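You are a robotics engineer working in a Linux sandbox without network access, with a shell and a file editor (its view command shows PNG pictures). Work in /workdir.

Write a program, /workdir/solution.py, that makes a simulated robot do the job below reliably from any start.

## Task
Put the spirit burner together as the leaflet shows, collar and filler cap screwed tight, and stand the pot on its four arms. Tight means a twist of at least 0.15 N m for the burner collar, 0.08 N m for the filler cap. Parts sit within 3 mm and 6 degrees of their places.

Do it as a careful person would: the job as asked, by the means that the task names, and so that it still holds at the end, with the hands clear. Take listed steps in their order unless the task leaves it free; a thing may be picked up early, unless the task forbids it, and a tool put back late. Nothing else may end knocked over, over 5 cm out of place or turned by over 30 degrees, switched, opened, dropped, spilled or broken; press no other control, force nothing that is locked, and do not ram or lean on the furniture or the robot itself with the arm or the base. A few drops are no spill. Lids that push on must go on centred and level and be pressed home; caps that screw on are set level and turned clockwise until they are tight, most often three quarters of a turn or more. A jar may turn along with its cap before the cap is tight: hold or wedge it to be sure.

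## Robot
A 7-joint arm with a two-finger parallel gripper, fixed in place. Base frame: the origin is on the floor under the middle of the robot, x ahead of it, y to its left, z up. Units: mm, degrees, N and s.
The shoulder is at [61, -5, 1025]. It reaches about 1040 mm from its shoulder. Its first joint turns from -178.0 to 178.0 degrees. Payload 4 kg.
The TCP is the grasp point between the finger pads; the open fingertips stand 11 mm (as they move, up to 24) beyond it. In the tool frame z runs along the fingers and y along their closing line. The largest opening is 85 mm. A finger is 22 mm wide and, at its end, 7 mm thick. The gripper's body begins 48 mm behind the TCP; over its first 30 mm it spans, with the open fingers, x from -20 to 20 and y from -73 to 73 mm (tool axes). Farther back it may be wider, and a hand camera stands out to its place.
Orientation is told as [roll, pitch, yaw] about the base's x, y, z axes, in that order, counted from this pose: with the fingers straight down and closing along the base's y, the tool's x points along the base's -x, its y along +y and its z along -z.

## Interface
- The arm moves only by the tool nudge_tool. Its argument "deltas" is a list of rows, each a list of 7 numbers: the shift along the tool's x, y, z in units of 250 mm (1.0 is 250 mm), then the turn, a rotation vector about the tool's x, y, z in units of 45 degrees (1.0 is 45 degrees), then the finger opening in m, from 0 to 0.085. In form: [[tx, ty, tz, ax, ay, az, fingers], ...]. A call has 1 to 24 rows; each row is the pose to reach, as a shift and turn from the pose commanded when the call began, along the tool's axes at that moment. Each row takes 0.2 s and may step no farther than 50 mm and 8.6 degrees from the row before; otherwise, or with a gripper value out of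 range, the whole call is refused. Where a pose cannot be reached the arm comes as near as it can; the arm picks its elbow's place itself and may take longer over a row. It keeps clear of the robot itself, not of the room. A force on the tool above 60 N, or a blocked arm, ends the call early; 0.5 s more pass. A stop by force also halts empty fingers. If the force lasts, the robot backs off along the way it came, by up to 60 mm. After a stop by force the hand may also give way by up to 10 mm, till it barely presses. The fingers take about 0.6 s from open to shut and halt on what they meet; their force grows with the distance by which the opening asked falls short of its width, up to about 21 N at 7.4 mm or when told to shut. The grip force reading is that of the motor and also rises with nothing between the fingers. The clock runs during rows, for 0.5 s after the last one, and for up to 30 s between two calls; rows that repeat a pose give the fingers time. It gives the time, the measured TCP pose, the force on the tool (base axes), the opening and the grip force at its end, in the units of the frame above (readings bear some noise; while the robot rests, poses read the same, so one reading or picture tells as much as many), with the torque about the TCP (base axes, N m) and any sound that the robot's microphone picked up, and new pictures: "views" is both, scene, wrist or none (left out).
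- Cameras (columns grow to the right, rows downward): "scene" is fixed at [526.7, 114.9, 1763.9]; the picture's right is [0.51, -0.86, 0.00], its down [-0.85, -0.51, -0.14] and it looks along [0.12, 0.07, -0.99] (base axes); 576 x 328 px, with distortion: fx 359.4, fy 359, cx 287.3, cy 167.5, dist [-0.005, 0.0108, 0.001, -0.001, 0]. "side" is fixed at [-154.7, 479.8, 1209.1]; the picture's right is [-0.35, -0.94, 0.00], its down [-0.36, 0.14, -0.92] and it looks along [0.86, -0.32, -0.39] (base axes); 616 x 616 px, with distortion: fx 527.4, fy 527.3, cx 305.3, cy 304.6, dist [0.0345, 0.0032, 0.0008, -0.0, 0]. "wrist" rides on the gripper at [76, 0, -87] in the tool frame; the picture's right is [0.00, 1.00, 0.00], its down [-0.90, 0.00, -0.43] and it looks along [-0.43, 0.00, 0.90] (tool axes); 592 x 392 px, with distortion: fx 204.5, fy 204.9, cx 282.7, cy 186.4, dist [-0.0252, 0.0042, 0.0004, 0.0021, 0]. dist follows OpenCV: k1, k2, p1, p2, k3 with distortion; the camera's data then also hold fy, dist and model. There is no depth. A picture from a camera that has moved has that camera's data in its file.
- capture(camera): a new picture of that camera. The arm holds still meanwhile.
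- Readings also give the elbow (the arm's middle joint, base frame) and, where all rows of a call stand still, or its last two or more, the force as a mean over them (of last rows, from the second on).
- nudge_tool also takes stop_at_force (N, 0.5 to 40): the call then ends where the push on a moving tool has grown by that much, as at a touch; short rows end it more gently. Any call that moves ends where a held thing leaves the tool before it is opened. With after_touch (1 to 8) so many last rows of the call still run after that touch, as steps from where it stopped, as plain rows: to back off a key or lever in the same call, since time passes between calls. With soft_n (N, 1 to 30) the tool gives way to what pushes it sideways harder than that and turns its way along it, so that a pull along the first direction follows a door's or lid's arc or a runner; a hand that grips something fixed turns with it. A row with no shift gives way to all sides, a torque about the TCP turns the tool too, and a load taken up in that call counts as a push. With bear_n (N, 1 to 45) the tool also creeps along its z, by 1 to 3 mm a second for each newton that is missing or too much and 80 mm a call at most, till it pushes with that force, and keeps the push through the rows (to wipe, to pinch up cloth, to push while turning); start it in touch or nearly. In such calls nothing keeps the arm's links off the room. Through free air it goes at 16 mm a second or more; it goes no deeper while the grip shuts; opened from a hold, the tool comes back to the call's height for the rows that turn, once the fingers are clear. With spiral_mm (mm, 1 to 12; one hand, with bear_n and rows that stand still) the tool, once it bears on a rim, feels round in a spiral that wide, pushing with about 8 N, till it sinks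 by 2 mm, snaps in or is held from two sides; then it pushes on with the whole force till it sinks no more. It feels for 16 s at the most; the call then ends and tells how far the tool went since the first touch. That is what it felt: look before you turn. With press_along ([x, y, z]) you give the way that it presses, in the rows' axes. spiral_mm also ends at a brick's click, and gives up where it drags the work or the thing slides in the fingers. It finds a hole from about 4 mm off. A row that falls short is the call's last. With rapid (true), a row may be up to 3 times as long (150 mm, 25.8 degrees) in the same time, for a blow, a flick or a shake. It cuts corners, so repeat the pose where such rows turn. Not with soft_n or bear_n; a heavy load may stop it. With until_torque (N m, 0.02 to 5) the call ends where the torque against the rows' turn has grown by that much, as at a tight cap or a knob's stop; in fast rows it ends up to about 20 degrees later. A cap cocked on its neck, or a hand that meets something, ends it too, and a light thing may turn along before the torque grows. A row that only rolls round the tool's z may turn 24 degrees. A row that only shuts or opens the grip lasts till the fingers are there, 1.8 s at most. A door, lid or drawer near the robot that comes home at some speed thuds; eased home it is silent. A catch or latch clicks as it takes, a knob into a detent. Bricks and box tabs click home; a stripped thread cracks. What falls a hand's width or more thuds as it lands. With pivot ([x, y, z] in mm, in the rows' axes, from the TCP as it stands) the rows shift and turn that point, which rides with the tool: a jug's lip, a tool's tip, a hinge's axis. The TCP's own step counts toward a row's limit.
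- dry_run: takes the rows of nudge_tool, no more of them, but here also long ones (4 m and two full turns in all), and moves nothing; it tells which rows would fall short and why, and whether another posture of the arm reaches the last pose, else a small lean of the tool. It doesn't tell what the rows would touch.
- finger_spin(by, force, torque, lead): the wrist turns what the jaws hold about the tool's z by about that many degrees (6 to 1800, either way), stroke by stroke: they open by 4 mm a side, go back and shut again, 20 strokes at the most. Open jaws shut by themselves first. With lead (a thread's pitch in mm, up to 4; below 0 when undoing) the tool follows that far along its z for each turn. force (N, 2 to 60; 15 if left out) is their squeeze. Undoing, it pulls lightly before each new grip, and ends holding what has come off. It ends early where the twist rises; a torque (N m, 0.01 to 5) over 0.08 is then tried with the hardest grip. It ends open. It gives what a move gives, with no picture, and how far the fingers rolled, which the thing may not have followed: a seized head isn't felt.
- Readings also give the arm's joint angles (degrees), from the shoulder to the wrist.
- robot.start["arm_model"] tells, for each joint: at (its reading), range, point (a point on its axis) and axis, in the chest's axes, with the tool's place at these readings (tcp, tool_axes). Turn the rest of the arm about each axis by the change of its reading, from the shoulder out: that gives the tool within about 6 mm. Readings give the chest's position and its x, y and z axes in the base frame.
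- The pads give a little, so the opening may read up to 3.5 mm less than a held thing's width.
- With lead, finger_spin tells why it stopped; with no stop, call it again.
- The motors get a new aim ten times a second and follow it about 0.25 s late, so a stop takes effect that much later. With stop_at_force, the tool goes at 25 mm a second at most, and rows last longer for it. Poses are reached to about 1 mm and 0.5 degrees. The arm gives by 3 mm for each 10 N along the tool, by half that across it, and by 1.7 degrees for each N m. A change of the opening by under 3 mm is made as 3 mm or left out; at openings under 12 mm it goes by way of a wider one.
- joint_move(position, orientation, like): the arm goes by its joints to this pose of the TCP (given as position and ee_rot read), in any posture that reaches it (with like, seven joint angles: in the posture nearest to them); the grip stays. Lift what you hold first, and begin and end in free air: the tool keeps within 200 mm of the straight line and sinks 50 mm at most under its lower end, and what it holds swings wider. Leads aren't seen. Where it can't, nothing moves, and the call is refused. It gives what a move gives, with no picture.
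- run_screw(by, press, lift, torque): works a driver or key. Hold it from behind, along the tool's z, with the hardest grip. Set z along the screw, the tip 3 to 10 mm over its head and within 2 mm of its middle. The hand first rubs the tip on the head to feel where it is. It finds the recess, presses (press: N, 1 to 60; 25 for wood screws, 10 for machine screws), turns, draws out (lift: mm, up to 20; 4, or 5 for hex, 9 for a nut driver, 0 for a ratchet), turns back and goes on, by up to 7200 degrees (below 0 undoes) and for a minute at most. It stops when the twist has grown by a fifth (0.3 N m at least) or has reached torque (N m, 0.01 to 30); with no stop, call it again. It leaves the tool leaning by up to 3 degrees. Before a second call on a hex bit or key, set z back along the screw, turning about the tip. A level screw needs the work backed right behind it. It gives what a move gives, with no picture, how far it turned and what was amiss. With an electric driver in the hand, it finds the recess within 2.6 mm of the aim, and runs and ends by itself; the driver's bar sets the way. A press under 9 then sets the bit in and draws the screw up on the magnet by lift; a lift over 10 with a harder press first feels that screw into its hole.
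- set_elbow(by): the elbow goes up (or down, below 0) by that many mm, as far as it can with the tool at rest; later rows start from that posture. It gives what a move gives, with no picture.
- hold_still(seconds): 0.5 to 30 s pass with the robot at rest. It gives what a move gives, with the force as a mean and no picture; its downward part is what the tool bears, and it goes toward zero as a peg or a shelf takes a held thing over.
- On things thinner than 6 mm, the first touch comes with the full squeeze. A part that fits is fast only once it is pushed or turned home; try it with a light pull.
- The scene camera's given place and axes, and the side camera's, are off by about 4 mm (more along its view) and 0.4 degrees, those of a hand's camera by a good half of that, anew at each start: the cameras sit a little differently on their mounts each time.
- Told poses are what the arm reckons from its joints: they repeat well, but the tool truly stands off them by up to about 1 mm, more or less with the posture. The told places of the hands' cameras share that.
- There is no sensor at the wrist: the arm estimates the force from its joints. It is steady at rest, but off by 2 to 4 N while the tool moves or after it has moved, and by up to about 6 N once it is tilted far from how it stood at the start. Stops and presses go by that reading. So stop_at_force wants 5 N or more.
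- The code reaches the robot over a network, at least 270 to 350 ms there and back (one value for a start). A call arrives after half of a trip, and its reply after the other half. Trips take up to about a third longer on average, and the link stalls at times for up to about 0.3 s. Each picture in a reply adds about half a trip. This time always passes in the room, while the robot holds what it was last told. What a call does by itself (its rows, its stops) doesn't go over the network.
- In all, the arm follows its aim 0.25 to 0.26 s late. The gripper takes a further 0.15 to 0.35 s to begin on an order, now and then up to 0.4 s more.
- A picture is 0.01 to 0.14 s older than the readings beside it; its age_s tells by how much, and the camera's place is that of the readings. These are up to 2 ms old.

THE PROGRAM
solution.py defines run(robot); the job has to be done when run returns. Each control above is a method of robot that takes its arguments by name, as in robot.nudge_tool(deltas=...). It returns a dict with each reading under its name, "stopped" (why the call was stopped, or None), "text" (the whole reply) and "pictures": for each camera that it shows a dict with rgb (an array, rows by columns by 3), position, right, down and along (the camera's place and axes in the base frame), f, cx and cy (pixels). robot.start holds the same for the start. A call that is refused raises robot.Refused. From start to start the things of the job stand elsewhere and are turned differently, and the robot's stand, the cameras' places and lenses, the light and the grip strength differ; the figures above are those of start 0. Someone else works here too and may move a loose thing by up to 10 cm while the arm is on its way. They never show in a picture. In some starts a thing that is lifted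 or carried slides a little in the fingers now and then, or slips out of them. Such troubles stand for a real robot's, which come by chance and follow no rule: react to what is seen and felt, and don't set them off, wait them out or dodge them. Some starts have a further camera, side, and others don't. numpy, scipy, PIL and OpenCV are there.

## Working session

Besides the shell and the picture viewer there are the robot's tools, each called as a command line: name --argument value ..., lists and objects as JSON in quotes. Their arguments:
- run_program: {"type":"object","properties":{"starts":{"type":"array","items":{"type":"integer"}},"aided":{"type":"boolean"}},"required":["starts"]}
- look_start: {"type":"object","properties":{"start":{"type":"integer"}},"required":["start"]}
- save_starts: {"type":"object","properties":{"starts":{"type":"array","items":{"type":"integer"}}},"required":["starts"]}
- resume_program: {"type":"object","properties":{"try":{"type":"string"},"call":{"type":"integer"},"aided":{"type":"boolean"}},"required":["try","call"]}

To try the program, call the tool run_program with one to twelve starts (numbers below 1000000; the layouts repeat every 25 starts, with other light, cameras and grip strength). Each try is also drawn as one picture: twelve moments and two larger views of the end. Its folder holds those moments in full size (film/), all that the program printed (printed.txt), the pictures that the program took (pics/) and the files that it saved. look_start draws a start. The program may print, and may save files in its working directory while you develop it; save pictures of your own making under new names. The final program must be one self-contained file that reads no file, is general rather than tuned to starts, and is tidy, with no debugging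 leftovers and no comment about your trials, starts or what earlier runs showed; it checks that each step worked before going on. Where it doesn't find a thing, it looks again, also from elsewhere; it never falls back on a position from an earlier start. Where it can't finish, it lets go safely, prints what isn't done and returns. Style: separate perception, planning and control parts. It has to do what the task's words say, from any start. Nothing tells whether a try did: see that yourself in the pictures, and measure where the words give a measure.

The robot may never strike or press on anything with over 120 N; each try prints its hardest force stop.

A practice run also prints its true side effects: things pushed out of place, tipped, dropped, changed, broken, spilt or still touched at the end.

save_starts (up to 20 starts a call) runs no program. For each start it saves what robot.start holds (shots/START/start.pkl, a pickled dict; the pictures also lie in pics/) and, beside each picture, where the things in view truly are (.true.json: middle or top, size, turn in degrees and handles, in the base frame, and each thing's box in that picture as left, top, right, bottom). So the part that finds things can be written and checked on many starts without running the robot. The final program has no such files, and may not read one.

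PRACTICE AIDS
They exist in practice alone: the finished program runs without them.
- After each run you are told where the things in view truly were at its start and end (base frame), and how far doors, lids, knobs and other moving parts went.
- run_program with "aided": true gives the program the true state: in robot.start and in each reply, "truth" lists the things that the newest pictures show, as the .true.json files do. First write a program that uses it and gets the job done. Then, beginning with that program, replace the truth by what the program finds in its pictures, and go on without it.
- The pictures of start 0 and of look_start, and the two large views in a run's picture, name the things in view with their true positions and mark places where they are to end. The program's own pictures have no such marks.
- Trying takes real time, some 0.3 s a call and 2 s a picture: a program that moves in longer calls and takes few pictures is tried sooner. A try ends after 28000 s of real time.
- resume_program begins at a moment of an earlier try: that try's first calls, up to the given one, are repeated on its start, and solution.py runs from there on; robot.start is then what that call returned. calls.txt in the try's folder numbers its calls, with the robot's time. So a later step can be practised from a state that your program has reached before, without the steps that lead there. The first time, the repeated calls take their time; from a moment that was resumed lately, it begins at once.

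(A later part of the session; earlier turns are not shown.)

```bash
cd /workdir && cat src/8_job.py src/7_control.py
```

```text
# ======================================================================================
# The job
# ======================================================================================


class Stuck(Exception):
    """The job cannot be finished."""


class Job:
    """Takes the parts in the leaflet's order: finds each, brings it to its seat and checks that it sits there."""

    def __init__(self, robot):
        self.arm, self.bench = Arm(robot), Bench()
        self.planner = Planner(self.bench)
        self.grip = None
        self.surveys = 0
        self.rejected = collections.defaultdict(list)
        self.tries = collections.Counter()
        self.done = set()

    @property
    def load(self):
        """The body of the part in the hand."""
        return Body(self.grip.part.shape, self.arm.tool @ self.grip.held)

    # ---- Getting about and looking

    def travel(self, goal, look=False):
        arm = self.arm
        for may_unwind in (True, True, False):
            poses = self.planner.route(arm.aim, goal, arm.roll, arm.opening, self.grip)
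            arrived = arm.send(poses + poses[-1:], look)
            if arm.stopped:
                raise Mishap(arm.stopped)
            if may_unwind and arm.contorted:
                arm.unwind(self.bench.level + 340, bearing(self.bench.board.pose.p - SHOULDER))
            elif arrived:
                return
        raise Mishap("the arm fell short")

    def look_from(self, poses):
        self.arm.opening = FULL_OPENING
        views = []
        for pose in poses:
            try:
                self.travel(pose, look=True)
            except Mishap:
                if self.arm.stopped:
                    raise
            views.append(self.arm.view())
        return views

    def glance(self, place, heading):
        """A view from high up, for when nothing is yet known of the bench."""
        arm = self.arm
        goal = within_reach(Pose(place, pointing_down(heading)))
        level = max(arm.aim.p[2], place[2])
        if arm.contorted:
            arm.unwind(level, bearing(arm.aim.p - SHOULDER))
        above = [Pose(at_height(end.p, level), pointing_down(lean_and_heading(end.R)[1])) for end in (arm.aim, goal)]
        arm.move(*map(within_reach, above), goal, look=True)
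        return arm.view()

    def arrive(self):
        """Finds the tank and the board, and learns from the tank how the hand's camera sits."""
        arm, pictures = self.arm, self.arm.reading["pictures"]
        arm.opening, level = FULL_OPENING, arm.aim.p[2]
        fixed = [View(pictures[name]) for name in pictures if name != "wrist"]
        sweep = (self.glance(at_height(SHOULDER + direction(side) * reach, level), side)
                 for reach in (450, 620) for side in (0, 40, -40, 80, -80))
        for view in itertools.chain(fixed, [arm.view()], sweep):
            place = spot_tank(view)
            if place is not None:
                outward = bearing(place - SHOULDER)
                view = self.glance(place + Z * 290 - direction(outward) * 30, outward)
                place = spot_tank(view)
            if place is None:
                continue
            balance(view, place)
            views = [view]
            views += [self.glance(place + Z * 200 + direction(outward + side) * 110, outward) for side in (90, -90)]
            views += [self.glance(place + Z * 90, outward + side) for side in (0, 90, -90)]
            tank = find_tank(place, views, arm.mount)
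            print('tank', tank.pose.p, tank.pose.yaw, edge_support(tank, views), arm.mount.pose.p)  # dev
            if edge_support(tank, views) > 0.55:
                self.bench.tank, self.bench.board = tank, find_board(views, tank)
                return
            arm.mount.pose = CAMERA_MOUNT
        raise Stuck("the tank was not found")

    def survey(self):
        TAG[0] = 'survey'  # dev
        views = self.look_from(self.planner.stations(self.surveys))
        self.surveys += 1
        self.follow_tank(nearest_views(views, self.bench.tank.middle), firmly=False)
        take_stock(views, self.bench, self.rejected)
        self.planner.allot_arms()
        dev_stock(self)  # dev

    def follow_tank(self, views, firmly=True):
        """Brings the tank's pose up to date, and tells whether it stood where it was thought to stand."""
        bench = self.bench
        others = list(bench.things().values()) + ([self.load] if self.grip else [])
        tank = track_tank(bench.tank.pose, views, others)
        support, change = edge_support(tank, views, others), bench.tank.pose.inverse() @ tank.pose
        print('   tank moved', tank.pose.p - bench.tank.pose.p, wrap(tank.pose.yaw - bench.tank.pose.yaw), support)  # dev
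        if support > 0.5:
            still = norm(change.p) < 3 and abs(change.yaw) < 3
            if firmly or not still:
                bench.tank.pose = tank.pose
            return still
        place, views = bench.tank.pose.p, []
        for side in (-40, 40):
            self.travel(within_reach(Pose(place + Z * 230, pointing_down(bearing(place - SHOULDER) + side))), look=True)
            views.append(self.arm.view())
        places = [found for found in map(spot_tank, views) if found is not None]
        tanks = [find_tank(at_height(found, bench.level), views) for found in places + [place]]
        bench.tank.pose = max(tanks, key=lambda body: edge_support(body, views)).pose
        if edge_support(bench.tank, views) < 0.35:
            raise Stuck("the tank is no longer to be seen")
        return False

    def locate(self, part):
        """The part as it lies now, seen from near by, and those views."""
        bench = self.bench
        for attempt in range(5):
            if part not in bench.things():
                self.survey()
            body = bench.things().get(part)
            if body is None:
                continue
            TAG[0] = 'locate ' + part.name  # dev
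            views, others = self.look_from(self.planner.lookouts(self.arm.aim, body, 3)), bench.bodies(part)
            share, support = 1, 0
            if not views:
                share = 0
            elif part in bench.stowed:
                body = fit_stowed(part, body.pose, views, others)
            elif bench.seated.pop(part, None):
                body = fit(body, views, FREE, others=others)
            else:
                body, share, support = recognise(part, body.pose.to_outer(part.shape.heart), views, bench)
            support = max(support, edge_support(body, views, [bench.board, *others]))
            dev_found(self, part, body, share, support)  # dev
            if share > 0.1 and min(support / 0.42, (share + support) / 0.95) > clarity(part, body) - 0.04 * attempt:
                bench.loose[part] = body
                return body, views
            self.rejected[part].append(bench.loose.pop(part, body).middle)
            bench.stowed.discard(part)
        raise Stuck(f"the {part.name} was not found")

    # ---- Taking and leaving

    def pick(self, part, body, views):
        arm, bench = self.arm, self.bench
        grip = self.planner.grip(arm.aim, part, body, self.tries[part])
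        if grip is None:
            raise Mishap("there is no room to grip it")
        print('   grip', grip.goal, grip.held.p, grip.held.tilt, grip.width, grip.opening)  # dev
        TAG[0] = 'pick ' + part.name  # dev
        arm.opening = grip.opening
        self.travel(within_reach(body.pose @ grip.held.inverse() @ grip.stand_off), look=True)
        others, last, unloaded = [bench.board, *bench.bodies(part)], [arm.view()], arm.force[2]
        still = fit(Body(part.shape, body.pose), last, (2, 2, FIXED, FIXED, FIXED, FIXED), (3, 2), others)
        print('   still', still.pose.p - body.pose.p, edge_support(still, last, others))  # dev
        if edge_support(still, last, others) < 0.3 * clarity(part, body):
            raise Mishap("it is no longer there")
        fit(body, views + last, (2, 2, FIXED, FIXED, FIXED, FIXED), (2, 2), others)
        tool = body.pose @ grip.held.inverse()
        if not arm.move(tool, step=5, stop_at_force=8) and norm(arm.aim.p - tool.p) > 3:
            raise Mishap("the fingers met something")
        # To get a flat thing the fingertips have to feel for the ground.
        if not arm.stopped and body.corners[:, 2].max() < bench.ground(body.middle) + 6.5:
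            arm.move(tool.shifted(-Z * 9), step=1, stop_at_force=6)
        if arm.stopped:
            arm.move(arm.aim.shifted(Z * 0.8))
        grip.held = grip.held.shifted(arm.tool.to_inner(tool.p) * (1, 0, 1))
        arm.set_opening(0)
        if abs(arm.width - grip.width + 0.5) > min(3 + grip.width / 25, 0.7 * grip.width):
            self.rejected[part].append(body.middle)
            raise Mishap("the fingers did not close on it")
        grip.width, self.grip = arm.width, grip
        self.lift(last, unloaded)

    def lift(self, views, unloaded):
        """Lifts the part just gripped, and puts it back if the tank or its holder comes up with it. The views and the
        force unloaded are from just before the grip."""
        arm, bench, part = self.arm, self.bench, self.grip.part
        holder, start = bench.holder(part), arm.aim
        del bench.loose[part]
        bench.stowed.discard(part)
        TAG[0] = 'lift ' + part.name  # dev
        arm.move(start.shifted(Z * LIFT), step=10, look=holder is not None)
        if arm.stopped:
            raise Mishap(arm.stopped)
        heavy = bench.over_tank((start @ self.grip.held).p) and arm.force[2] < unloaded - 6
        if holder: print('   holder', still_shown(holder, views), still_shown(holder, [arm.view()]))  # dev
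        if heavy or holder and still_shown(holder, [arm.view()]) < still_shown(holder, views) / 2:
            arm.move(start, step=3)
            if heavy and part.torque:
                bench.seated[part] = part.seat
            self.let_go()
            raise Mishap("what it stands in came up with it")

    def holds(self):
        return self.grip is not None and self.arm.width > self.grip.width - min(3, self.grip.width / 2)

    def check_grip(self):
        """Looks whether the part still lies in the fingers as it did, and takes note if it has slid."""
        if not self.holds():
            raise Mishap("it slipped out of the fingers")
        grip, view = self.grip, self.arm.view()
        drop = slide(grip.part.shape, grip.held, view)
        if drop: print('   SLID', drop)  # dev
        grip.held, grip.slid = grip.held.shifted(-Z * drop @ view.tool.R), grip.slid + drop
        dev_hand(self)  # dev

    def let_go(self):
        """Opens the fingers and draws them off what they held."""
        arm, grip = self.arm, self.grip
        arm.set_opening(max(arm.width, grip.width + 10))
        self.grip = None
        arm.move(within_reach(arm.aim @ grip.stand_off), step=10)

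    def follow_host(self, host):
        """Checks the part in the hand and the tank or holder under it. Tells whether that has stood still."""
        self.check_grip()
        if host is self.bench.tank:
            return self.follow_tank([self.arm.view()])
        before = host.pose
        fit(host, [self.arm.view()], STANDING, others=[self.load])
        return norm(host.pose.p - before.p) < 3

    def dock(self, berths):
        """Lowers the part in the hand into one of the berths, searching for the way in if it stands on a rim."""
        arm, grip = self.arm, self.grip
        berth = self.planner.docking(arm.aim, grip, berths)[1]
        if berth is None:
            raise Mishap("its place cannot be reached so")
        depth, on_tank = berth.seat.p[2] + THREAD_DEPTH * bool(grip.part.torque), berth.host is self.bench.tank

        def tool_at(aside, level):
            on_host = Pose(at_height(berth.seat.to_outer(aside), level), berth.seat.R)
            return berth.host.pose @ on_host @ grip.held.inverse()

        def height():
            return berth.host.pose.to_inner(self.load.pose.p)[2]

        TAG[0] = 'dock ' + grip.part.name  # dev
        for aside, feel in probes(grip.part, on_tank):
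            for _ in range(3):
                self.travel(tool_at(aside, berth.entry + HOVER), look=True)
                if self.follow_host(berth.host):
                    break
            arm.move(tool_at(aside, berth.entry + 5), step=3, stop_at_force=7)
            if not arm.stopped:
                arm.move(tool_at(aside, depth - 2.5 - grip.slid), step=1.5, stop_at_force=7)
            print('   PROBE' if aside.any() else '   down', aside, berth.host.pose.to_inner((arm.tool @ grip.held).p) - at_height(berth.seat.p, depth))  # dev
            if feel and self.holds() and height() > berth.rim - 2:
                arm.feel_down()
                print('   SPIRAL', berth.host.pose.to_inner((arm.tool @ grip.held).p) - at_height(berth.seat.p, depth))  # dev
            if height() < berth.entry - (3 if on_tank else 12) or not self.holds():
                return
            arm.move(arm.aim.shifted(Z * max(6, berth.entry + HOVER - height())), step=5)
        raise Mishap("it did not go down into its place")

    def lay_down(self):
        """Puts the part in the hand on a free spot of the board."""
        arm = self.arm
        TAG[0] = 'rest ' + self.grip.part.name  # dev
        tool = self.planner.resting(arm.aim, self.grip)
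        if tool is None:
            raise Stuck(f"there is no room to set the {self.grip.part.name} down")
        self.travel(tool.shifted(Z * 25), look=True)
        self.check_grip()
        if arm.move(tool.shifted(Z * 6), step=3, stop_at_force=8):
            arm.move(tool.shifted(-Z * 0.3), step=1.2, stop_at_force=7)
        if not self.holds():
            raise Mishap("it slipped out of the fingers")

    def put_aside(self, slots):
        """Leaves the part in the hand in one of the slots, or else on the board."""
        part = self.grip.part
        if self.planner.docking(self.arm.aim, self.grip, slots)[1]:
            self.dock(slots)
            self.bench.stowed.add(part)
        else:
            self.lay_down()
        self.bench.loose[part] = self.load
        self.let_go()

    def free_hand(self):
        """After a mishap: gets the hand empty and up from the bench."""
        arm, bench = self.arm, self.bench
        if self.grip and (self.grip.part in bench.seated or not self.holds()):
            self.let_go()
        elif not self.grip and arm.opening == 0:
            arm.set_opening(arm.width + 14)
        rise = np.clip(bench.level + 130 - arm.aim.p[2], 0, 60)
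        arm.move(within_reach(arm.aim.shifted(rise * (Z if self.grip else -arm.aim.axis))), step=10)
        if self.grip:
            self.put_aside([])

    # ---- Putting together

    def take_hold(self, part):
        """Brings the open fingers from above round a part that stands on its thread."""
        arm, grip = self.arm, central_grip(part)
        berth = self.planner.docking(arm.aim, grip, [self.bench.seat(part)])[1]
        if berth is None:
            raise Stuck(f"the {part.name} cannot be reached from above")
        on_tank = (berth.seat @ grip.held.inverse()).shifted(Z * THREAD_DEPTH)
        arm.opening = grip.opening
        self.travel(within_reach(self.bench.tank.pose @ on_tank @ grip.stand_off), look=True)
        if not self.follow_tank([arm.view()]) or not arm.move(self.bench.tank.pose @ on_tank, step=5, stop_at_force=8):
            raise Mishap("the fingers did not get round it")
        self.grip = grip

    def screw(self, part, loosen):
        """Turns a part that stands on its thread, stroke by stroke, and tells whether it got tight."""
        arm = self.arm
        TAG[0] = 'screw ' + part.name  # dev
        if self.grip and not self.grip.screwing:
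            self.let_go()
        if not self.grip:
            self.take_hold(part)
        start = arm.aim
        for _ in range(2 * loosen):
            arm.set_opening(self.grip.opening)
            arm.move(start.turned(-Z * STROKE, start.p))
            arm.spin(-STROKE, 2 * part.torque)
        for stroke in range(16):
            if stroke or loosen:
                arm.opening = max(arm.opening, self.grip.width + 10)
                arm.move(start.shifted(-Z * min(THREAD_DEPTH, THREAD_LEAD * stroke * STROKE / 360)))
            if arm.spin(STROKE, part.torque):
                print('   tight after', stroke + 1)  # dev
                return True
        return False

    def inspect(self, part):
        """Looks from two sides whether a part sits on its seat. If not, notes where it is instead."""
        bench = self.bench
        TAG[0] = 'check ' + part.name  # dev
        bench.seated[part] = part.seat
        views = self.look_from(self.planner.lookouts(self.arm.aim, bench.things()[part], 2))
        self.follow_tank(views)
        body, shift, angle, support = off_seat(part, views, bench)
        there = is_there(part, body, views, bench.bodies(part))
        print('   SITS', shift @ bench.tank.pose.R, angle, support, there)  # dev
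        if there and norm(shift) < 2.8 and angle < 5.5:
            return True
        print(f"{part.name}: it does not sit in its place")
        if there and support > 0.55 and (norm(shift[:2]) < 5 or not part.torque):
            bench.seated[part] = bench.tank.pose.inverse() @ body.pose
        else:
            bench.loose[part] = Body(part.shape, bench.tank.pose @ bench.seated.pop(part))
        return False

    def advance(self, part):
        """Takes a part to its seat, or as far toward it as one grip allows."""
        bench = self.bench
        caught = bool(part.torque) and part in bench.seated
        if not caught:
            self.pick(part, *self.locate(part))
            if self.grip.goal != "seat":
                self.put_aside(bench.free_slots(part) if self.grip.goal == "slot" else [])
                return
            self.dock([bench.seat(part)])
        bench.seated[part] = part.seat
        fast = not part.torque or (caught or self.holds()) and self.screw(part, loosen=caught)
        if self.grip:
            self.let_go()
        if self.inspect(part) and fast:
            self.done.add(part)

    def recover(self, part):
        """After a mishap: empties the hand and takes stock anew. A lost part may have fallen into its place."""
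        self.free_hand()
        if part not in self.bench.loose and self.inspect(part) and not part.torque:
            self.done.add(part)
        self.survey()

    def next_part(self):
        """The leaflet's next part. An arm that lies about goes before those in the rack, unless it proves hard."""
        left = [part for part in PARTS if part not in self.done]
        if left[0] not in ARMS:
            return left[0]
        return min((part for part in left if part in ARMS),
                   key=lambda part: 4.5 if part in self.bench.stowed else self.tries[part])

    def assemble(self):
        in_order = True
        while len(self.done) < len(PARTS):
            if in_order:
                part = self.next_part()
            self.tries[part] += 1
            if self.tries[part] > 12:
                raise Stuck(f"the {part.name} could not be put in its place")
            print('=====', part.name)  # dev
            try:
                if in_order:
                    self.advance(part)
                else:
                    self.recover(part)
                    in_order = True
            except Mishap as mishap:
                print(f"{part.name}: {mishap}")
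                in_order = False

    def withdraw(self):
        """Leaves whatever the hand holds on the board and lifts the hand clear."""
        arm = self.arm
        with contextlib.suppress(Mishap, Stuck):
            if self.grip:
                self.free_hand()
        with contextlib.suppress(Mishap):
            if self.grip:
                arm.move(arm.aim.shifted(-Z * 200), step=5, stop_at_force=8)
                self.let_go()
            arm.move(within_reach(arm.aim.shifted(Z * 100)), step=20)


def run(robot):
    job = Job(robot)
    try:
        job.arrive()
        job.survey()
        job.assemble()
        print("The burner is together and the pot stands on it.")
    except Exception as reason:  # Whatever went wrong, the hand still has to let go and get clear.
        print(f"Stopped: {reason}. Not done:", ", ".join(part.name for part in PARTS if part not in job.done))
    job.withdraw()
# ======================================================================================
# Control
# ======================================================================================


class Mishap(Exception):
    """A step went wrong in a way that a fresh look and another try may mend."""


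class Arm:
    """Moves the tool through poses of the base frame and keeps the latest readings."""

    def __init__(self, robot):
        self.robot = robot
        self.mount = Mount()
        self.reading = robot.start
        self.aim = self.tool
        self.opening = min(FULL_OPENING, self.width)

    @property
    def tool(self):
        angles = Rotation.from_euler("xyz", self.reading["ee_rot"], degrees=True)
        return Pose(self.reading["position"], angles.as_matrix() @ pointing_down(180))

    @property
    def width(self):
        return self.reading["gripper_width"]

    @property
    def force(self):
        return np.array(self.reading.get("mean force") or self.reading["ft_force"])

    @property
    def roll(self):
        return self.reading["joint angles"][6]

    @property
    def contorted(self):
        return (np.abs(self.reading["joint angles"] - plain_posture(self.tool)) > POSTURE_LEEWAY).any()

    @property
    def stopped(self):
        return self.reading.get("stopped") or ""

    def view(self):
        """The hand camera's picture of where the arm now stands."""
        pictures = self.reading.get("pictures") or {}
        picture = pictures.get("wrist") or self.robot.capture(camera="wrist")["pictures"]["wrist"]
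        return View(picture, self.mount, self.tool, self.width)

    def order(self, name, **arguments):
        try:
            self.reading = getattr(self.robot, name)(**arguments)
        except self.robot.Refused as refusal:
            raise Mishap(f"the robot refused: {refusal}") from None

    def rows(self, poses):
        steps = [self.aim.inverse() @ pose for pose in poses]
        return [[*map(float, np.r_[step.p / 250, turn_vector(step.R) / 45, self.opening / 1000])] for step in steps]

    def send(self, poses, look=False, **options):
        """Runs through the poses, one a row. Tells whether the tool got to the last one."""
        for first in range(0, len(poses), 24):
            batch = poses[first:first + 24]
            views = "wrist" if look and first + 24 >= len(poses) else "none"
            self.order("nudge_tool", deltas=self.rows(batch), views=views, **options)
            goal, tool = batch[-1], self.tool
            miss, twist = tool.p - goal.p, turn_vector(tool.R @ goal.R.T)
            # The readings scatter about the commanded pose, so a small miss moves the reckoning only a little.
            trust = 1 if self.reading["stopped"] or norm(miss) > 1.5 or norm(twist) > 1 else 0.25
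            self.aim = Pose(goal.p + trust * miss, turn(trust * twist) @ goal.R)
            if self.reading["stopped"] or norm(miss) > 5 or norm(twist) > 3:
                return False
        return True

    def move(self, *goals, step=STEP, look=False, **options):
        poses = passage(self.aim, goals, self.roll, step)
        return self.send(poses + poses[-1:], look, **options)

    def unwind(self, level, heading):
        """Rises to a level in free air and there goes over into the plain posture, facing a heading."""
        self.move(within_reach(Pose(at_height(self.aim.p, level), self.aim.R)), step=CARRY_STEP)
        for reach in (450, 520, 380):
            goal = Pose(at_height(SHOULDER + direction(heading) * reach, level), pointing_down(heading))
            with contextlib.suppress(Mishap):
                self.order("joint_move", position=goal.p.tolist(), orientation=[0, 0, float(wrap(heading - 180))],
                           like=plain_posture(goal).tolist())
                break
        self.aim = self.tool

    def set_opening(self, opening):
        self.opening = float(np.clip(opening, 0, FULL_OPENING))
        self.send([self.aim] * 3)

    def feel_down(self):
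        """Bears down and feels round for a way in."""
        self.send([self.aim] * 3, bear_n=10, spiral_mm=4, press_along=[*map(float, -Z @ self.aim.R)])
        self.aim = self.tool

    def spin(self, angle, torque):
        """Makes a stroke on a thread, clockwise or, below 0, back. Tells whether it met the torque."""
        self.order("finger_spin", by=angle, lead=float(np.copysign(THREAD_LEAD, angle)), torque=torque)
        self.aim, self.opening = self.tool, self.width
        return "twist" in self.stopped
```

```bash
cd /workdir && cat src/2_catalogue.py; cat dev/build.sh dev/clean.sh dev/ev.sh dev/ev2.sh dev/ed.py dev/lib.py dev/hooks.py dev/e12.py
```

```text
# ======================================================================================
# Catalogue: the things of the job and the robot's hand. Each thing's origin is at its foot.
# ======================================================================================

PEG = np.array([43.0, 0, 0])
FILLER = np.array([0, -43.0, 0])
SOCKET_BEARINGS = (45, 135, 225, 315)
SOCKET_RADIUS = 66.0
BOARD_HALF = np.array([270.0, 150.0])
BOARD_THICKNESS = 12.0
TANK_RADIUS = 81.2
TANK_TOP = 34.0
THREAD_LEAD = 1.5
THREAD_DEPTH = 4.4

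TANK = Shape(
    Lathe([(82, 0), (TANK_RADIUS, 7.2), (55, 2), (55, 31), (54, 32), (25.4, 32.4), (23.4, 37), (10.4, 37),
           (9.7, 47.7), (7.4, 47.9), (7.4, 10), (0, 10)], smooth=(0, 3, 10)),
    Lathe([(5.8, 32), (5.2, 43), (3.4, 43.2), (0, 43.2)], pose=Pose(FILLER)),
    Lathe([(6.5, 32), (6.5, 41), (5.1, 46), (0, 46)], smooth=(1,), pose=Pose(PEG)),
    *[block(56.6, 75.3, 5.3, 2, 36, upright((0, 0, 0), b)) for b in SOCKET_BEARINGS],
    *[block(58.5, 73.5, 3.5, 10, 36, upright((0, 0, 0), b), solid=False) for b in SOCKET_BEARINGS])
WICK = Shape(Lathe([(0, 0), (6, 0), (6, 42), (5.3, 42), (5.3, 49), (4.3, 50), (0, 50)], smooth=(4,)))
SEAL = Shape(Lathe([(6.5, 0), (10.5, 0), (10.5, 4), (6.5, 4), (6.5, 0)], smooth=(4,)))
COLLAR = Shape(Lathe([(11, 0), (16, 0), (16, 18), (6.4, 18), (6.4, 14), (11, 14), (11, 0)], smooth=(5, 6)))
CROWN = Shape(Lathe([(6.6, 0), (13.4, 0), (13.5, 13), (6.6, 9), (6.6, 0)], smooth=(4,)))
CAP = Shape(Lathe([(6.5, 0), (10.5, 0), (10.5, 19), (10, 19.6), (0, 19.6)], smooth=(2,)))
GUARD = Shape(Lathe([(0, 0), (29, 0), (29, 38), (25.8, 38), (25.8, 0.1), (0, 0.1)], smooth=(4,)))
SNUFFER = Shape(Lathe([(8.5, 0), (10.2, 0), (10.2, 18), (3.5, 27), (3.5, 30), (6.6, 30), (6.6, 38), (5.5, 40),
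                       (0, 40)], smooth=(3, 4, 6)))
POT_ARM = Shape(block(-5.9, 5.9, 1.9, 0, 63.5),
                Prism([(-5.9, 63.5), (5.9, 63.5), (45.9, 68.7), (45.9, 75), (-5.9, 75)], 1.9))
POT = Shape(
    Lathe([(0, 0), (29.5, 0), (31, 4), (24.7, 47.5), (26.3, 64), (27.8, 66), (25.5, 66.2), (23.7, 47.5), (29, 2),
           (0, 2)], smooth=(1, 3, 4, 7, 8)),
    Lathe([(2.9, 0), (2.9, 21), (5.8, 21), (5.8, 82), (0, 82)], smooth=(0,), pose=Pose((24, 0, 49.8), turn(Y * 70.8))))
POT_MOUTH = Shape(Lathe([(0, 66), (25.5, 66), (25.5, 66.3), (0, 66.3)]))
WICK_BLOCK = Shape(block(-18, 18, 18, 0, 20))
RACK = Shape(block(-72, 72, 22, 0, 25))
BOARD = Shape(block(-BOARD_HALF[0], BOARD_HALF[0], BOARD_HALF[1], -BOARD_THICKNESS, 0))


def likely(*margins):
    return np.clip(0.5 + np.min(margins, axis=0) / 0.15, 0, 1)


# How well a pixel fits a colour, from its redness r, yellowness y and brightness v: logarithms, 0 for the board.
COLOURS = {
    "red": lambda r, y, v: likely(r - 0.42, 0.25 * r + 0.1 - y),
    "copper": lambda r, y, v: likely(r - 0.35 * y - 0.2, y - 0.25 * r - 0.06),
    "brass": lambda r, y, v: likely(y - r - 0.28, r + 0.1),
    "wood": lambda r, y, v: likely(r - 0.1, 0.42 - r, y - 0.15, 0.28 + r - y),
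    "grey": lambda r, y, v: likely(0.12 - abs(r), 0.15 - abs(y), v + 0.6, 0.35 - v),
    "dark": lambda r, y, v: likely(0.17 - abs(r), 0.22 - abs(y), (-0.36 - v) / 2),
    "white": lambda r, y, v: likely(0.2 - abs(r), 0.35 - abs(y), (v - 0.25) / 2),
    "cream": lambda r, y, v: likely(3 * (y - 0.085), 0.24 - y, (v + 0.05) / 2, 0.15 - abs(r)),
    "pale": lambda r, y, v: likely((v - abs(r) - abs(y)) / 10),
    "steel": lambda r, y, v: likely(0.17 - abs(r), 0.25 - abs(y), (abs(v) - 0.25) / 2),
}


def attitudes(*tilts, about=Y):
    """Rotations that tilt a thing and then turn it round the vertical, from pairs of a tilt and a count."""
    return [turn(Z * 360 * k / count) @ turn(about * tilt) for tilt, count in tilts for k in range(count)]


ANY_TILT = attitudes((0, 1), (30, 8), (60, 12), (92, 16), (120, 12), (150, 8), (180, 1))
ON_EDGE = [attitude @ turn(Y * pitch) for pitch in range(0, 360, 20)
           for attitude in attitudes((0, 18), (30, 15), (-30, 15), (60, 9), (-60, 9), about=X)]


@dataclass(eq=False)
class Hold:
    """A way to grip a part: the pads press on a line through a centre, from any of some closing directions."""
    closings: list
    line: np.ndarray
    centre: np.ndarray
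    length: float
    width: float
    depth: float
    plate: bool = False


def by_side(low, high, tips, width, closings=range(0, 360, 15)):
    """A hold on the side between two heights, best with the fingertips at a third."""
    middle = (low + high) / 2
    return Hold([direction(c) for c in closings], Z, Z * middle, high - low, width, middle - tips)


def by_ends(height, diameter):
    return Hold([Z, -Z], -X, Z * height / 2, diameter, height, diameter / 4)


@dataclass(eq=False)
class Thing:
    """A loose thing. A part has a seat in the tank's frame; on its way down it may catch at two heights, its rims.
    It topples from the tilt tipping; a part without one stands only in a holder."""
    name: str
    shape: Shape
    colour: str
    holds: tuple = ()
    seat: Pose = None
    rims: tuple = ()
    torque: float = 0
    keyed: bool = False
    reversible: bool = False
    tipping: float = 0
    blank: Shape = None
    attitudes: list = field(default_factory=lambda: ANY_TILT)


TUBE = Thing("wick tube", WICK, "steel", (by_side(22, 42, 35.5, 12), by_ends(50, 12)), Pose(Z * 14), (48, 48))
ARM_HOLDS = (
    by_side(51, 75, 53, 4, (90, 270)), Hold([X, -X], Z, Z * 48, 20, 12, 8, plate=True),
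    by_side(28, 52, 30, 4, (90, 270)), Hold([X, -X], Z, Z * 28, 20, 12, 8, plate=True),
    Hold([Y, -Y], X, X * 30 + Z * 71, 24, 4, 10), Hold([Z, -Z], X, X * 30 + Z * 70, 20, 10, 8, plate=True),
    by_side(2, 26, 4, 4, (90, 270)), Hold([X, -X], Z, Z * 8, 16, 12, 8, plate=True),
    Hold([X, -X], Z, X * 20 + Z * 72, 6, 51.8, 10, plate=True), Hold([Z, -Z], X, Z * 37.5, 12, 75, 6, plate=True))
ARMS = [Thing(f"pot arm {number}", POT_ARM, "dark", ARM_HOLDS,
              upright(direction(socket) * SOCKET_RADIUS + Z * 14, socket + 180), (36, 36), keyed=True,
              attitudes=attitudes((90, 24), (-90, 24), about=X))
        for number, socket in enumerate(SOCKET_BEARINGS, 1)]
PARTS = [
    TUBE,
    Thing("fibre seal", SEAL, "red", (by_side(0, 4, 0.8, 21),), Pose(Z * 48), (64, 56), reversible=True, tipping=79),
    Thing("burner collar", COLLAR, "brass", (by_side(0, 18, 7, 31.5), by_ends(18, 32)), Pose(Z * 38), (64, 48),
          torque=0.24, tipping=60),
    Thing("flame crown", CROWN, "dark", (by_side(0, 13, 3, 27), by_ends(13, 26)), Pose(Z * 56), (64, 64), tipping=60),
    Thing("filler cap", CAP, "red", (by_side(0, 19.6, 8, 21), by_ends(19.6, 21)), Pose(FILLER + Z * 32.6), (44, 43),
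          torque=0.14, tipping=46),
    Thing("wind guard", GUARD, "steel", (by_side(10, 38, 24, 58), by_ends(38, 58)), Pose(Z * 32), (70, 37),
          reversible=True, tipping=55),
    Thing("copper snuffer", SNUFFER, "copper", (by_side(0, 18, 8, 21), by_ends(40, 12)), Pose(PEG + Z * 32), (47, 46),
          tipping=30),
    *ARMS,
    Thing("pot", POT, "copper", (by_side(34, 66, 34, 55), by_side(8, 32, 10, 61), by_side(62, 66, 56, 55)),
          Pose(Z * 88), (96, 96), keyed=True, tipping=40, blank=POT_MOUTH,
          attitudes=attitudes((0, 72)) + attitudes((95, 30), (-95, 30), about=X)),
]
# Each holder with the parts that it may hold, and its slots.
HOLDERS = {
    Thing("arm rack", RACK, "wood", rims=(25, 25), keyed=True, attitudes=attitudes((0, 36))[:18]):
        (ARMS, [[upright((x, 0, 5), yaw) @ Pose(R=turn(Y * 2)) for yaw in (90, -90)] for x in (-57, -19, 19, 57)]),
    Thing("wick block", WICK_BLOCK, "wood", rims=(20, 20), keyed=True, attitudes=attitudes((0, 24))[:6]):
        ([TUBE], [[Pose(Z * 5)]]),
}

# The light marks on the steel things, the wick and the guard's rims: colour, mark, a zone beside it and their contrast.
MARKS = {
    WICK: ("cream", *[Shape(Lathe([(0, z), (5.3, z), (5.3, z + 8), (0, z + 8)])) for z in (42, 58)], 0.27),
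    GUARD: ("white", *[Shape(washer(r, r + 3.2, 0), washer(r, r + 3.2, 38)) for r in (25.8, 33)], 0.15),
}

FULL_OPENING = 85.0
PAD_HALF_WIDTH = 11.0
PAD_LENGTH = 37.5
UPPER_ARM, FOREARM, WRIST_LENGTH = 420.8, 314.4, 309.5
SHOULDER = np.array([60.0, 0, 1025])
CAMERA_MOUNT = Pose((75.7, 0, -87), turn(Y * -25.53) @ turn(Z * 90))
FINGER_FRAMES = [upright((0, 0, 0), side) for side in (90, -90)]
HAND_BODY = (
    block(35, 80, 46, -172, -143), block(-55, -30, 17, -127, -88),
    Prism([(66, -88), (88, -78), (98, -103), (76, -115), (35, -128), (35, -118)], 14),
    Lathe([(0, -355), *[(46, z) for z in range(-355, -190, 20)], (42, -170), (38, -140), (38, -110), (0, -110)]))


def tip_reach(opening):
    """How far the fingertips stand beyond the TCP."""
    return np.interp(opening, (0, 12, 21, 32, 45, 60, 72, 85), (24, 24, 23.8, 23.1, 21.5, 18.6, 15.5, 11.1))


def pads(opening):
    tip = tip_reach(opening)
    half = [(PAD_HALF_WIDTH, tip - PAD_LENGTH), (PAD_HALF_WIDTH, tip - 3.7), (PAD_HALF_WIDTH - 2.5, tip)]
    outline = [(side * x, z) for x, z in half for side in (1, -1)]
    return [Prism(outline, 3.35, Pose(Y * side * (opening / 2 + 3.45))) for side in (1, -1)]


@functools.cache
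def fingers(opening):
    """The pads, the links that carry them and the palm."""
    tip, y = tip_reach(opening), opening / 2
    links = [([(y + 7, tip - 4), (y + 12, tip - 7), (y + 14, tip - 36), (y + 7, tip - 38)], 8),
             ([(y + 2, tip - 39), (y + 14, tip - 32), (y + 32, tip - 46), (69, -66), (69, -96), (y + 2, tip - 50)], 14),
             ([(y + 2, tip - 40), (y + 12, tip - 37), (y + 15, tip - 46), (19, -82), (6, -74)], 20)]
    return Shape(*pads(opening), *[Prism(*link, frame) for link in links for frame in FINGER_FRAMES],
                 block(-34, 34, 42, -105, -64))


#!/bin/bash
cd /workdir; cat src/*.py $@ dev/hooks.py > solution.py; python3 -m py_compile solution.py
#!/bin/bash
cd /workdir; python3 - <<'P'
import glob
parts=[''.join(l for l in open(f) if not l.rstrip().endswith('# dev')).strip('\n') for f in sorted(glob.glob('src/*.py'))]
open('solution.py','w').write('\n\n\n'.join(parts)+'\n')
P
python3 -m py_compile solution.py; grep -n 'TAG\|dev_\|# dev\|.\{121,\}' solution.py; wc solution.py
#!/bin/bash
# events only: mishaps, spirals, slides, non-seat grips
for r in /workdir/runs/$1_start*; do echo -n "${r##*_start}: "; grep -v '^  #' $r/log.txt | awk '/^=====/{p=$0; sub(/===== /,"",p); next} /SPIRAL|PROBE|SLID|grip (board|slot)|!!!/{print "["p"]" $0; next} /^[a-zA-Z]/&&!/^tank/{print}' | sed 's/  */ /g; s/\[ /[/g; s/ \]/]/g; s/\b0\././g' | cut -c1-${3:-110} | uniq -c | sed 's/^ *1 //; s/^ *//' | tr '\n' ';' | cut -c1-${2:-900}; echo; done
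#!/bin/bash
grep -v '^  #' /workdir/runs/$1/log.txt | grep -v '=====\|tank moved\|^tank\|SITS.*True\|hand truth.*[0-9]$\|dropped\|does not sit\|holder\|tight\|stock:  MISSING \[\]' | sed 's/wick tube/T/g; s/wind guard/G/g; s/  */ /g; s/\[ /[/g; s/ \]/]/g; s/\b0\././g; s/^ //' | cut -c1-80 | tr '\n' ';' | cut -c1-${2:-2500}; echo
def sub(p,*pairs):
    p='/workdir/src/'+[f for f in __import__('os').listdir('/workdir/src') if f.startswith(str(p))][0]
    s=open(p).read()
    for a,b in zip(pairs[::2],pairs[1::2]):
        assert s.count(a)==1,(p,a,s.count(a)); s=s.replace(a,b)
    open(p,'w').write(s)
def span(p,a,b,new):
    p='/workdir/src/'+[f for f in __import__('os').listdir('/workdir/src') if f.startswith(str(p))][0]
    s=open(p).read(); i=s.index(a); j=s.index(b,i+1) if b else len(s); open(p,'w').write(s[:i]+new+s[j:])
import glob,pickle,sys,os,time
_src=''.join(l for f in sorted(glob.glob('/workdir/src/*.py')) for l in open(f) if not l.rstrip().endswith('# dev'))
open(f'/workdir/tmp/built{os.getpid()}.tmp','w').write(_src); os.replace(f'/workdir/tmp/built{os.getpid()}.tmp','/workdir/tmp/built.py')
sys.path.insert(0,'/workdir/tmp')
from built import *
import built
from mont import mont,gam
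np.set_printoptions(precision=2,suppress=True,linewidth=170)
R0=np.diag([-1.,1.,-1.])
def tool_of(r): return Pose(r['position'],Rotation.from_euler('xyz',r['ee_rot'],degrees=True).as_matrix()@R0)
def views_of(run,mount=None):
    mount=mount or Mount(); out=[]
    for tag,r in pickle.load(open(f'/workdir/runs/{run}/log.pkl','rb')):
        if 'wrist' in r['pictures']:
            v=View(r['pictures']['wrist'],mount,tool_of(r),r['gripper_width']); v.tag=tag; v.r=r; out.append(v)
    return out
def show(v,bodies,half=None,size=320,centre=None,others=(),g=0.75):
    c=bodies[0].middle if centre is None else centre
    half=half or bodies[0].shape.radius*1.5; uv=v.project(c); k=size/2/(half*(v.focal[0]/max(v.camera.to_inner(c)[2],1)))
    M=np.array([[k,0,size/2-k*uv[0]],[0,k,size/2-k*uv[1]]])
    im=gam(cv2.warpAffine(np.ascontiguousarray(v.rgb[...,::-1]),M,(size,size),flags=cv2.INTER_CUBIC),g)
    for b in bodies:
        for u in visible_edges(v,b,others).pixels@M[:,:2].T+M[:,2]: cv2.circle(im,tuple(np.round(u*8).astype(int)),7,(255,40,0),-1,cv2.LINE_AA,3)
    return im


# ---- dev hooks
import pickle as _pk, time as _time
LOG=[]; TAG=['']; TRUTH={}
_f=open('log.txt','a'); _t0=_time.time()
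np.set_printoptions(precision=2,suppress=True,linewidth=200)
def print(*a): _f.write(' '.join(f'{x:.2f}' if isinstance(x,float) else str(x) for x in a)+'\n'); _f.flush()
_known=('time_s','position','ee_rot','ft_force','mean force','moment','gripper_width','grip_force','joint angles','elbow',"joints allow a turn about the tool's z of",'chest position','chest axes')
class Spy:
    def __init__(s,r): s._r=r; s.start=r.start; s.Refused=r.Refused; s.n=0; s.last=r.start; s.note('start',r.start,{})
    def note(s,name,r,k):
        if 'position' in r: s.last=r
        for t in r.get('truth') or []:
            if t['name']!='pot arm' and 'tilt' in t: TRUTH[t['name']]=t
        arms=[t for t in r.get('truth') or [] if t['name']=='pot arm']
        if arms: TRUTH['arms']=arms
        if r.get('pictures'): LOG.append((TAG[0],dict(s.last,pictures=r['pictures'],truth=r.get('truth'),n=s.n)))
        if 'position' in r:
            o={a:b for a,b in k.items() if a not in('deltas','views')}
            print(f"  #{s.n} {r['time_s']:.0f}s",name[:5],len(k.get('deltas',[])),o or '',r['position'],r['ee_rot'],'F',r.get('mean force') or r['ft_force'],r['moment'],'w',r['gripper_width'],r['grip_force'],np.round(r['joint angles']).astype(int).tolist(),'STOP '+r['stopped'] if r['stopped'] else '',f'pic{len(LOG)-1}' if r.get('pictures') else '',*[l for l in r['text'].split('\n') if l.split(':')[0] not in _known and l not in('done','')and l!=r['stopped']])
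        else: print(f'  #{s.n}',name,f'pic{len(LOG)-1}' if r.get('pictures') else r['text'][:300])
    def __getattr__(s,name):
        def f(**k):
            r=getattr(s._r,name)(**k); s.n+=1; s.note(name,r,k); return r
        return f
def dev_truth(part,body):
    ts=TRUTH.get('arms',[]) if part in ARMS else [TRUTH[k] for k in [{'pot':'one cup pot'}.get(part.name,part.name)] if k in TRUTH]
    return min(ts,key=lambda t:norm(body.middle-t['centre'])) if ts else None
def dev_err(part,body):
    t=dev_truth(part,body)
    return f"at {body.middle.round(1)} tilt {body.pose.tilt:.0f}" if t is None else f"err {(body.middle-t['centre']).round(1)} tilt {body.pose.tilt:.0f}/{t['tilt']}"+(' !!!' if norm(body.middle-t['centre'])>6 else '')
def dev_stock(job):
    print('   stock:',' | '.join(th.name.split()[-1]+' '+dev_err(th,b) for th,b in job.bench.loose.items() if '!' in dev_err(th,b) or not TRUTH),'MISSING',[p.name for p in PARTS if p not in job.bench.loose and p not in job.bench.seated])
def dev_found(job,part,body,share,support): print('   FOUND',part.name,dev_err(part,body),float(share),float(support))
def dev_hand(job):
    b=Body(job.grip.part.shape,job.arm.tool@job.grip.held)
    if TRUTH: print('   hand truth',dev_err(job.grip.part,b))
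_run=run
def run(robot):
    try: _run(Spy(robot))
    except Exception:
        import traceback; print(traceback.format_exc()); raise
    finally: print('real',round(_time.time()-_t0)); _pk.dump(LOG,open('log.pkl','wb'))


# ---- drop experiment
_travel=Job.travel
def travel(self,goal,look=False):
    arm=self.arm
    if self.grip and self.grip.goal=='seat' and self.drops.get(self.grip.part):
        part=self.grip.part; self.drops[part]-=1; self.tries[part]=0
        poses=self.planner.route(arm.aim,goal,arm.roll,arm.opening,self.grip)
        k=self.rs.randint(len(poses)//4,len(poses)*4//5+1)
        if k>12: arm.send(poses[:k-12]); poses=poses[k-12:]; k=12
        path=(poses+poses[-1:]*6)[:k+5]; rows=arm.rows(path); arm.opening=min(85,self.grip.width+16)
        for r in rows[k:]: r[6]=arm.opening/1000
        arm.order('nudge_tool',deltas=rows,views='none'); arm.aim=arm.tool
        print('DROP',part.name,k,len(poses),self.bench.tank.pose.to_inner((arm.aim@self.grip.held).p))
        self.grip=None; self.dropped=part.name
        raise Mishap('dropped')
    _travel(self,goal,look)
Job.travel=travel
_survey=Job.survey
def survey(self):
    dropped=getattr(self,'dropped',None); self.dropped=None
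    _survey(self)
    if dropped:
        part=[p for p in PARTS if p.name==dropped][0]
        if part in ARMS:
            known=[b.middle for p,b in self.bench.things().items() if p in ARMS and (p in self.bench.seated or p in self.bench.stowed)]
            seen=[t for _,r in LOG[-8:] for t in r['truth'] or [] if t['name']=='pot arm' and all(norm(k-t['centre'])>8 for k in known)]
            t=seen[-1] if seen else None
        else: t=TRUTH.get({'pot':'one cup pot'}.get(part.name,part.name))
        if t:
            print('LIES',part.name,self.bench.tank.pose.to_inner(t['centre']),t['tilt'],dev_err(part,self.bench.things()[part]) if part in self.bench.things() else 'MISSING')
            if part not in self.bench.things():
                TAG[0]='lies '+part.name
                self.look_from(self.planner.lookouts(self.arm.aim,Body(part.shape,Pose(np.array(t['centre'])-part.shape.middle)),3))
Job.survey=survey
def run(robot):
    job=Job(robot); job.drops={}
    job.arrive(); job.survey()
    job.rs=np.random.RandomState(int(abs(job.bench.tank.pose.p[0])*1000)%100000)
    job.drops={TUBE:3}; job.done=set(PARTS[1:])
    for _ in range(4):
        try: job.assemble(); break
        except Stuck as e:
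            p=job.next_part(); print('STUCK',e); job.done.add(p)
            if p.name=='burner collar': job.done.add(PARTS[3])
            if p in ARMS: job.done.add(PARTS[-1])
            job.withdraw()
    job.withdraw()
```

```bash
cd /workdir && ls runs | tail -30; ls runs/032_start260; dev/ev2.sh 032_start260 200 | head -120
```

```text
029_start254
029_start255
029_start256
029_start257
029_start258
029_start259
030_start260
030_start261
030_start262
030_start263
030_start264
030_start265
030_start266
030_start267
030_start268
030_start269
030_start270
030_start271
031_start260
031_start263
031_start267
031_start268
031_start275
031_start276
032_start260
032_start263
032_start267
032_start268
032_start275
032_start276
calls.txt
film.png
log.txt
printed.txt
solution.py
FOUND T err [.1 .7 -.6] tilt 1/0 1.00 .75;grip seat [. . 59.5] 180.00 12 26;still [.03 -.07 .] .67;DROP T 5 17 [-60.46 -54.39 90.58];SITS [-.6 -.09 -1.7] .73 .21 False;LIES T [-96.74 -64.12 6.84] 90 e
```

```bash
cd /workdir && grep -v '^  #' runs/032_start260/log.txt | grep -v 'tank moved\|still\|holder' | cut -c1-130 | head -120
```

```text
tank [611.56 201.96 736.16] -45.00 0.74 [ 74.67  -2.78 -87.78]
   stock:  MISSING []
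===== wick tube
   FOUND wick tube err [ 0.1  0.7 -0.6] tilt 1/0 1.00 0.75
   grip seat [ 0.   0.  59.5] 180.00 12 26
DROP wick tube 5 17 [-60.46 -54.39  90.58]
wick tube: dropped
===== wick tube
   SITS [-0.6  -0.09 -1.7 ] 0.73 0.21 False
wick tube: it does not sit in its place
   stock:  MISSING []
LIES wick tube [-96.74 -64.12   6.84] 90 err [-0.8  0.7 -0.8] tilt 90/90
===== wick tube
   FOUND wick tube err [-0.8  0.7 -0.8] tilt 90/90 0.30 0.64
   grip board [-31.73   0.    18.82] 82.50 12 26
   hand truth err [ 0.3 -0.3 -1.1] tilt 93/93
===== wick tube
   FOUND wick tube err [-0.7  1.3 -0.8] tilt 90/90 0.30 0.80
   grip seat [16.48  0.   51.39] 142.50 12 26
DROP wick tube 10 24 [-106.83  -51.76   98.8 ]
wick tube: dropped
===== wick tube
   SITS [-1.28  0.07 -1.67] 1.19 0.23 False
wick tube: it does not sit in its place
   stock:  MISSING []
LIES wick tube [-114.87  -69.69    6.84] 90 err [-1.   2.5 -0.8] tilt 90/90
===== wick tube
   FOUND wick tube err [-0.2  2.  -0.8] tilt 90/90 0.30 0.65
   grip board [  0.   -25.    17.53] 90.00 50 64
   hand truth err [ 0.6  1.7 -0.8] tilt 90/90
===== wick tube
   FOUND wick tube err [ 0.4  1.5 -0.8] tilt 90/90 0.30 0.68
   grip board [  0.   -25.    17.53] 90.00 50 64
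   hand truth err [ 0.3  0.7 -0.7] tilt 90/90
===== wick tube
   FOUND wick tube err [-1.2  1.8 -0.8] tilt 90/90 0.30 0.69
   grip seat [16.48  0.   51.39] 142.50 12 26
DROP wick tube 12 18 [ 0.15 -0.3  73.11]
wick tube: dropped
===== wick tube
   SITS [-1.05  0.07 -1.89] 0.86 0.24 False
wick tube: it does not sit in its place
   stock:  MISSING []
LIES wick tube [-100.83  -17.48   10.84] 81 err [ 0.7  3.1 -0.9] tilt 85/81
===== wick tube
   FOUND wick tube err [ 1.9  1.2 -4.8] tilt 90/81 0.30 0.48
   grip board [-28.73   0.    18.82] 82.50 12 26
   hand truth err [-0.7 -1.  -4. ] tilt 92/83
===== wick tube
   FOUND wick tube err [-1.1  0.9 -0.8] tilt 90/90 0.30 0.68
   grip board [32.   0.  21.5] 90.00 12 26
   hand truth err [ 0.7  0.3 -0.3] tilt 98/98
===== wick tube
   FOUND wick tube err [-1.1 -0.1 -0.8] tilt 90/90 0.30 0.85
   grip board [-31.73   0.    27.18] 97.50 12 26
   hand truth err [ 0.2  0.5 -3.7] tilt 93/93
===== wick tube
   FOUND wick tube err [ 0.1 -0.5 -0.8] tilt 90/90 0.30 0.76
   grip board [32.   0.  21.5] 90.00 12 26
   hand truth err [ 0.6  0.1 -0.3] tilt 92/92
===== wick tube
   FOUND wick tube err [-0.6 -0.5 -0.8] tilt 90/90 0.30 0.80
   grip board [-32.    0.   21.5] 90.00 12 26
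   hand truth err [ 0.2  0.7 -0.6] tilt 92/92
===== wick tube
   FOUND wick tube err [-0.5 -0.3 -0.8] tilt 90/90 0.30 0.82
   grip board [32.   0.  21.5] 90.00 12 26
   hand truth err [ 0.1  0.8 -0.5] tilt 90/90
===== wick tube
   FOUND wick tube err [-1.5 -0.3 -0.8] tilt 90/90 0.30 0.82
   grip board [-32.    0.   21.5] 90.00 12 26
   hand truth err [-0.2  0.9 -0.7] tilt 92/93
===== wick tube
   FOUND wick tube err [-0.8  1.1 -0.8] tilt 90/90 0.30 0.78
   grip seat [16.48  0.   51.39] 142.50 12 26
   hand truth err [ 0.7 -0.2  0. ] tilt 0/2
   down [0. 0. 0.] [0.09 0.04 5.66]
   SITS [ 0.7   0.71 -0.25] 3.82 0.72 True
real 2015
```

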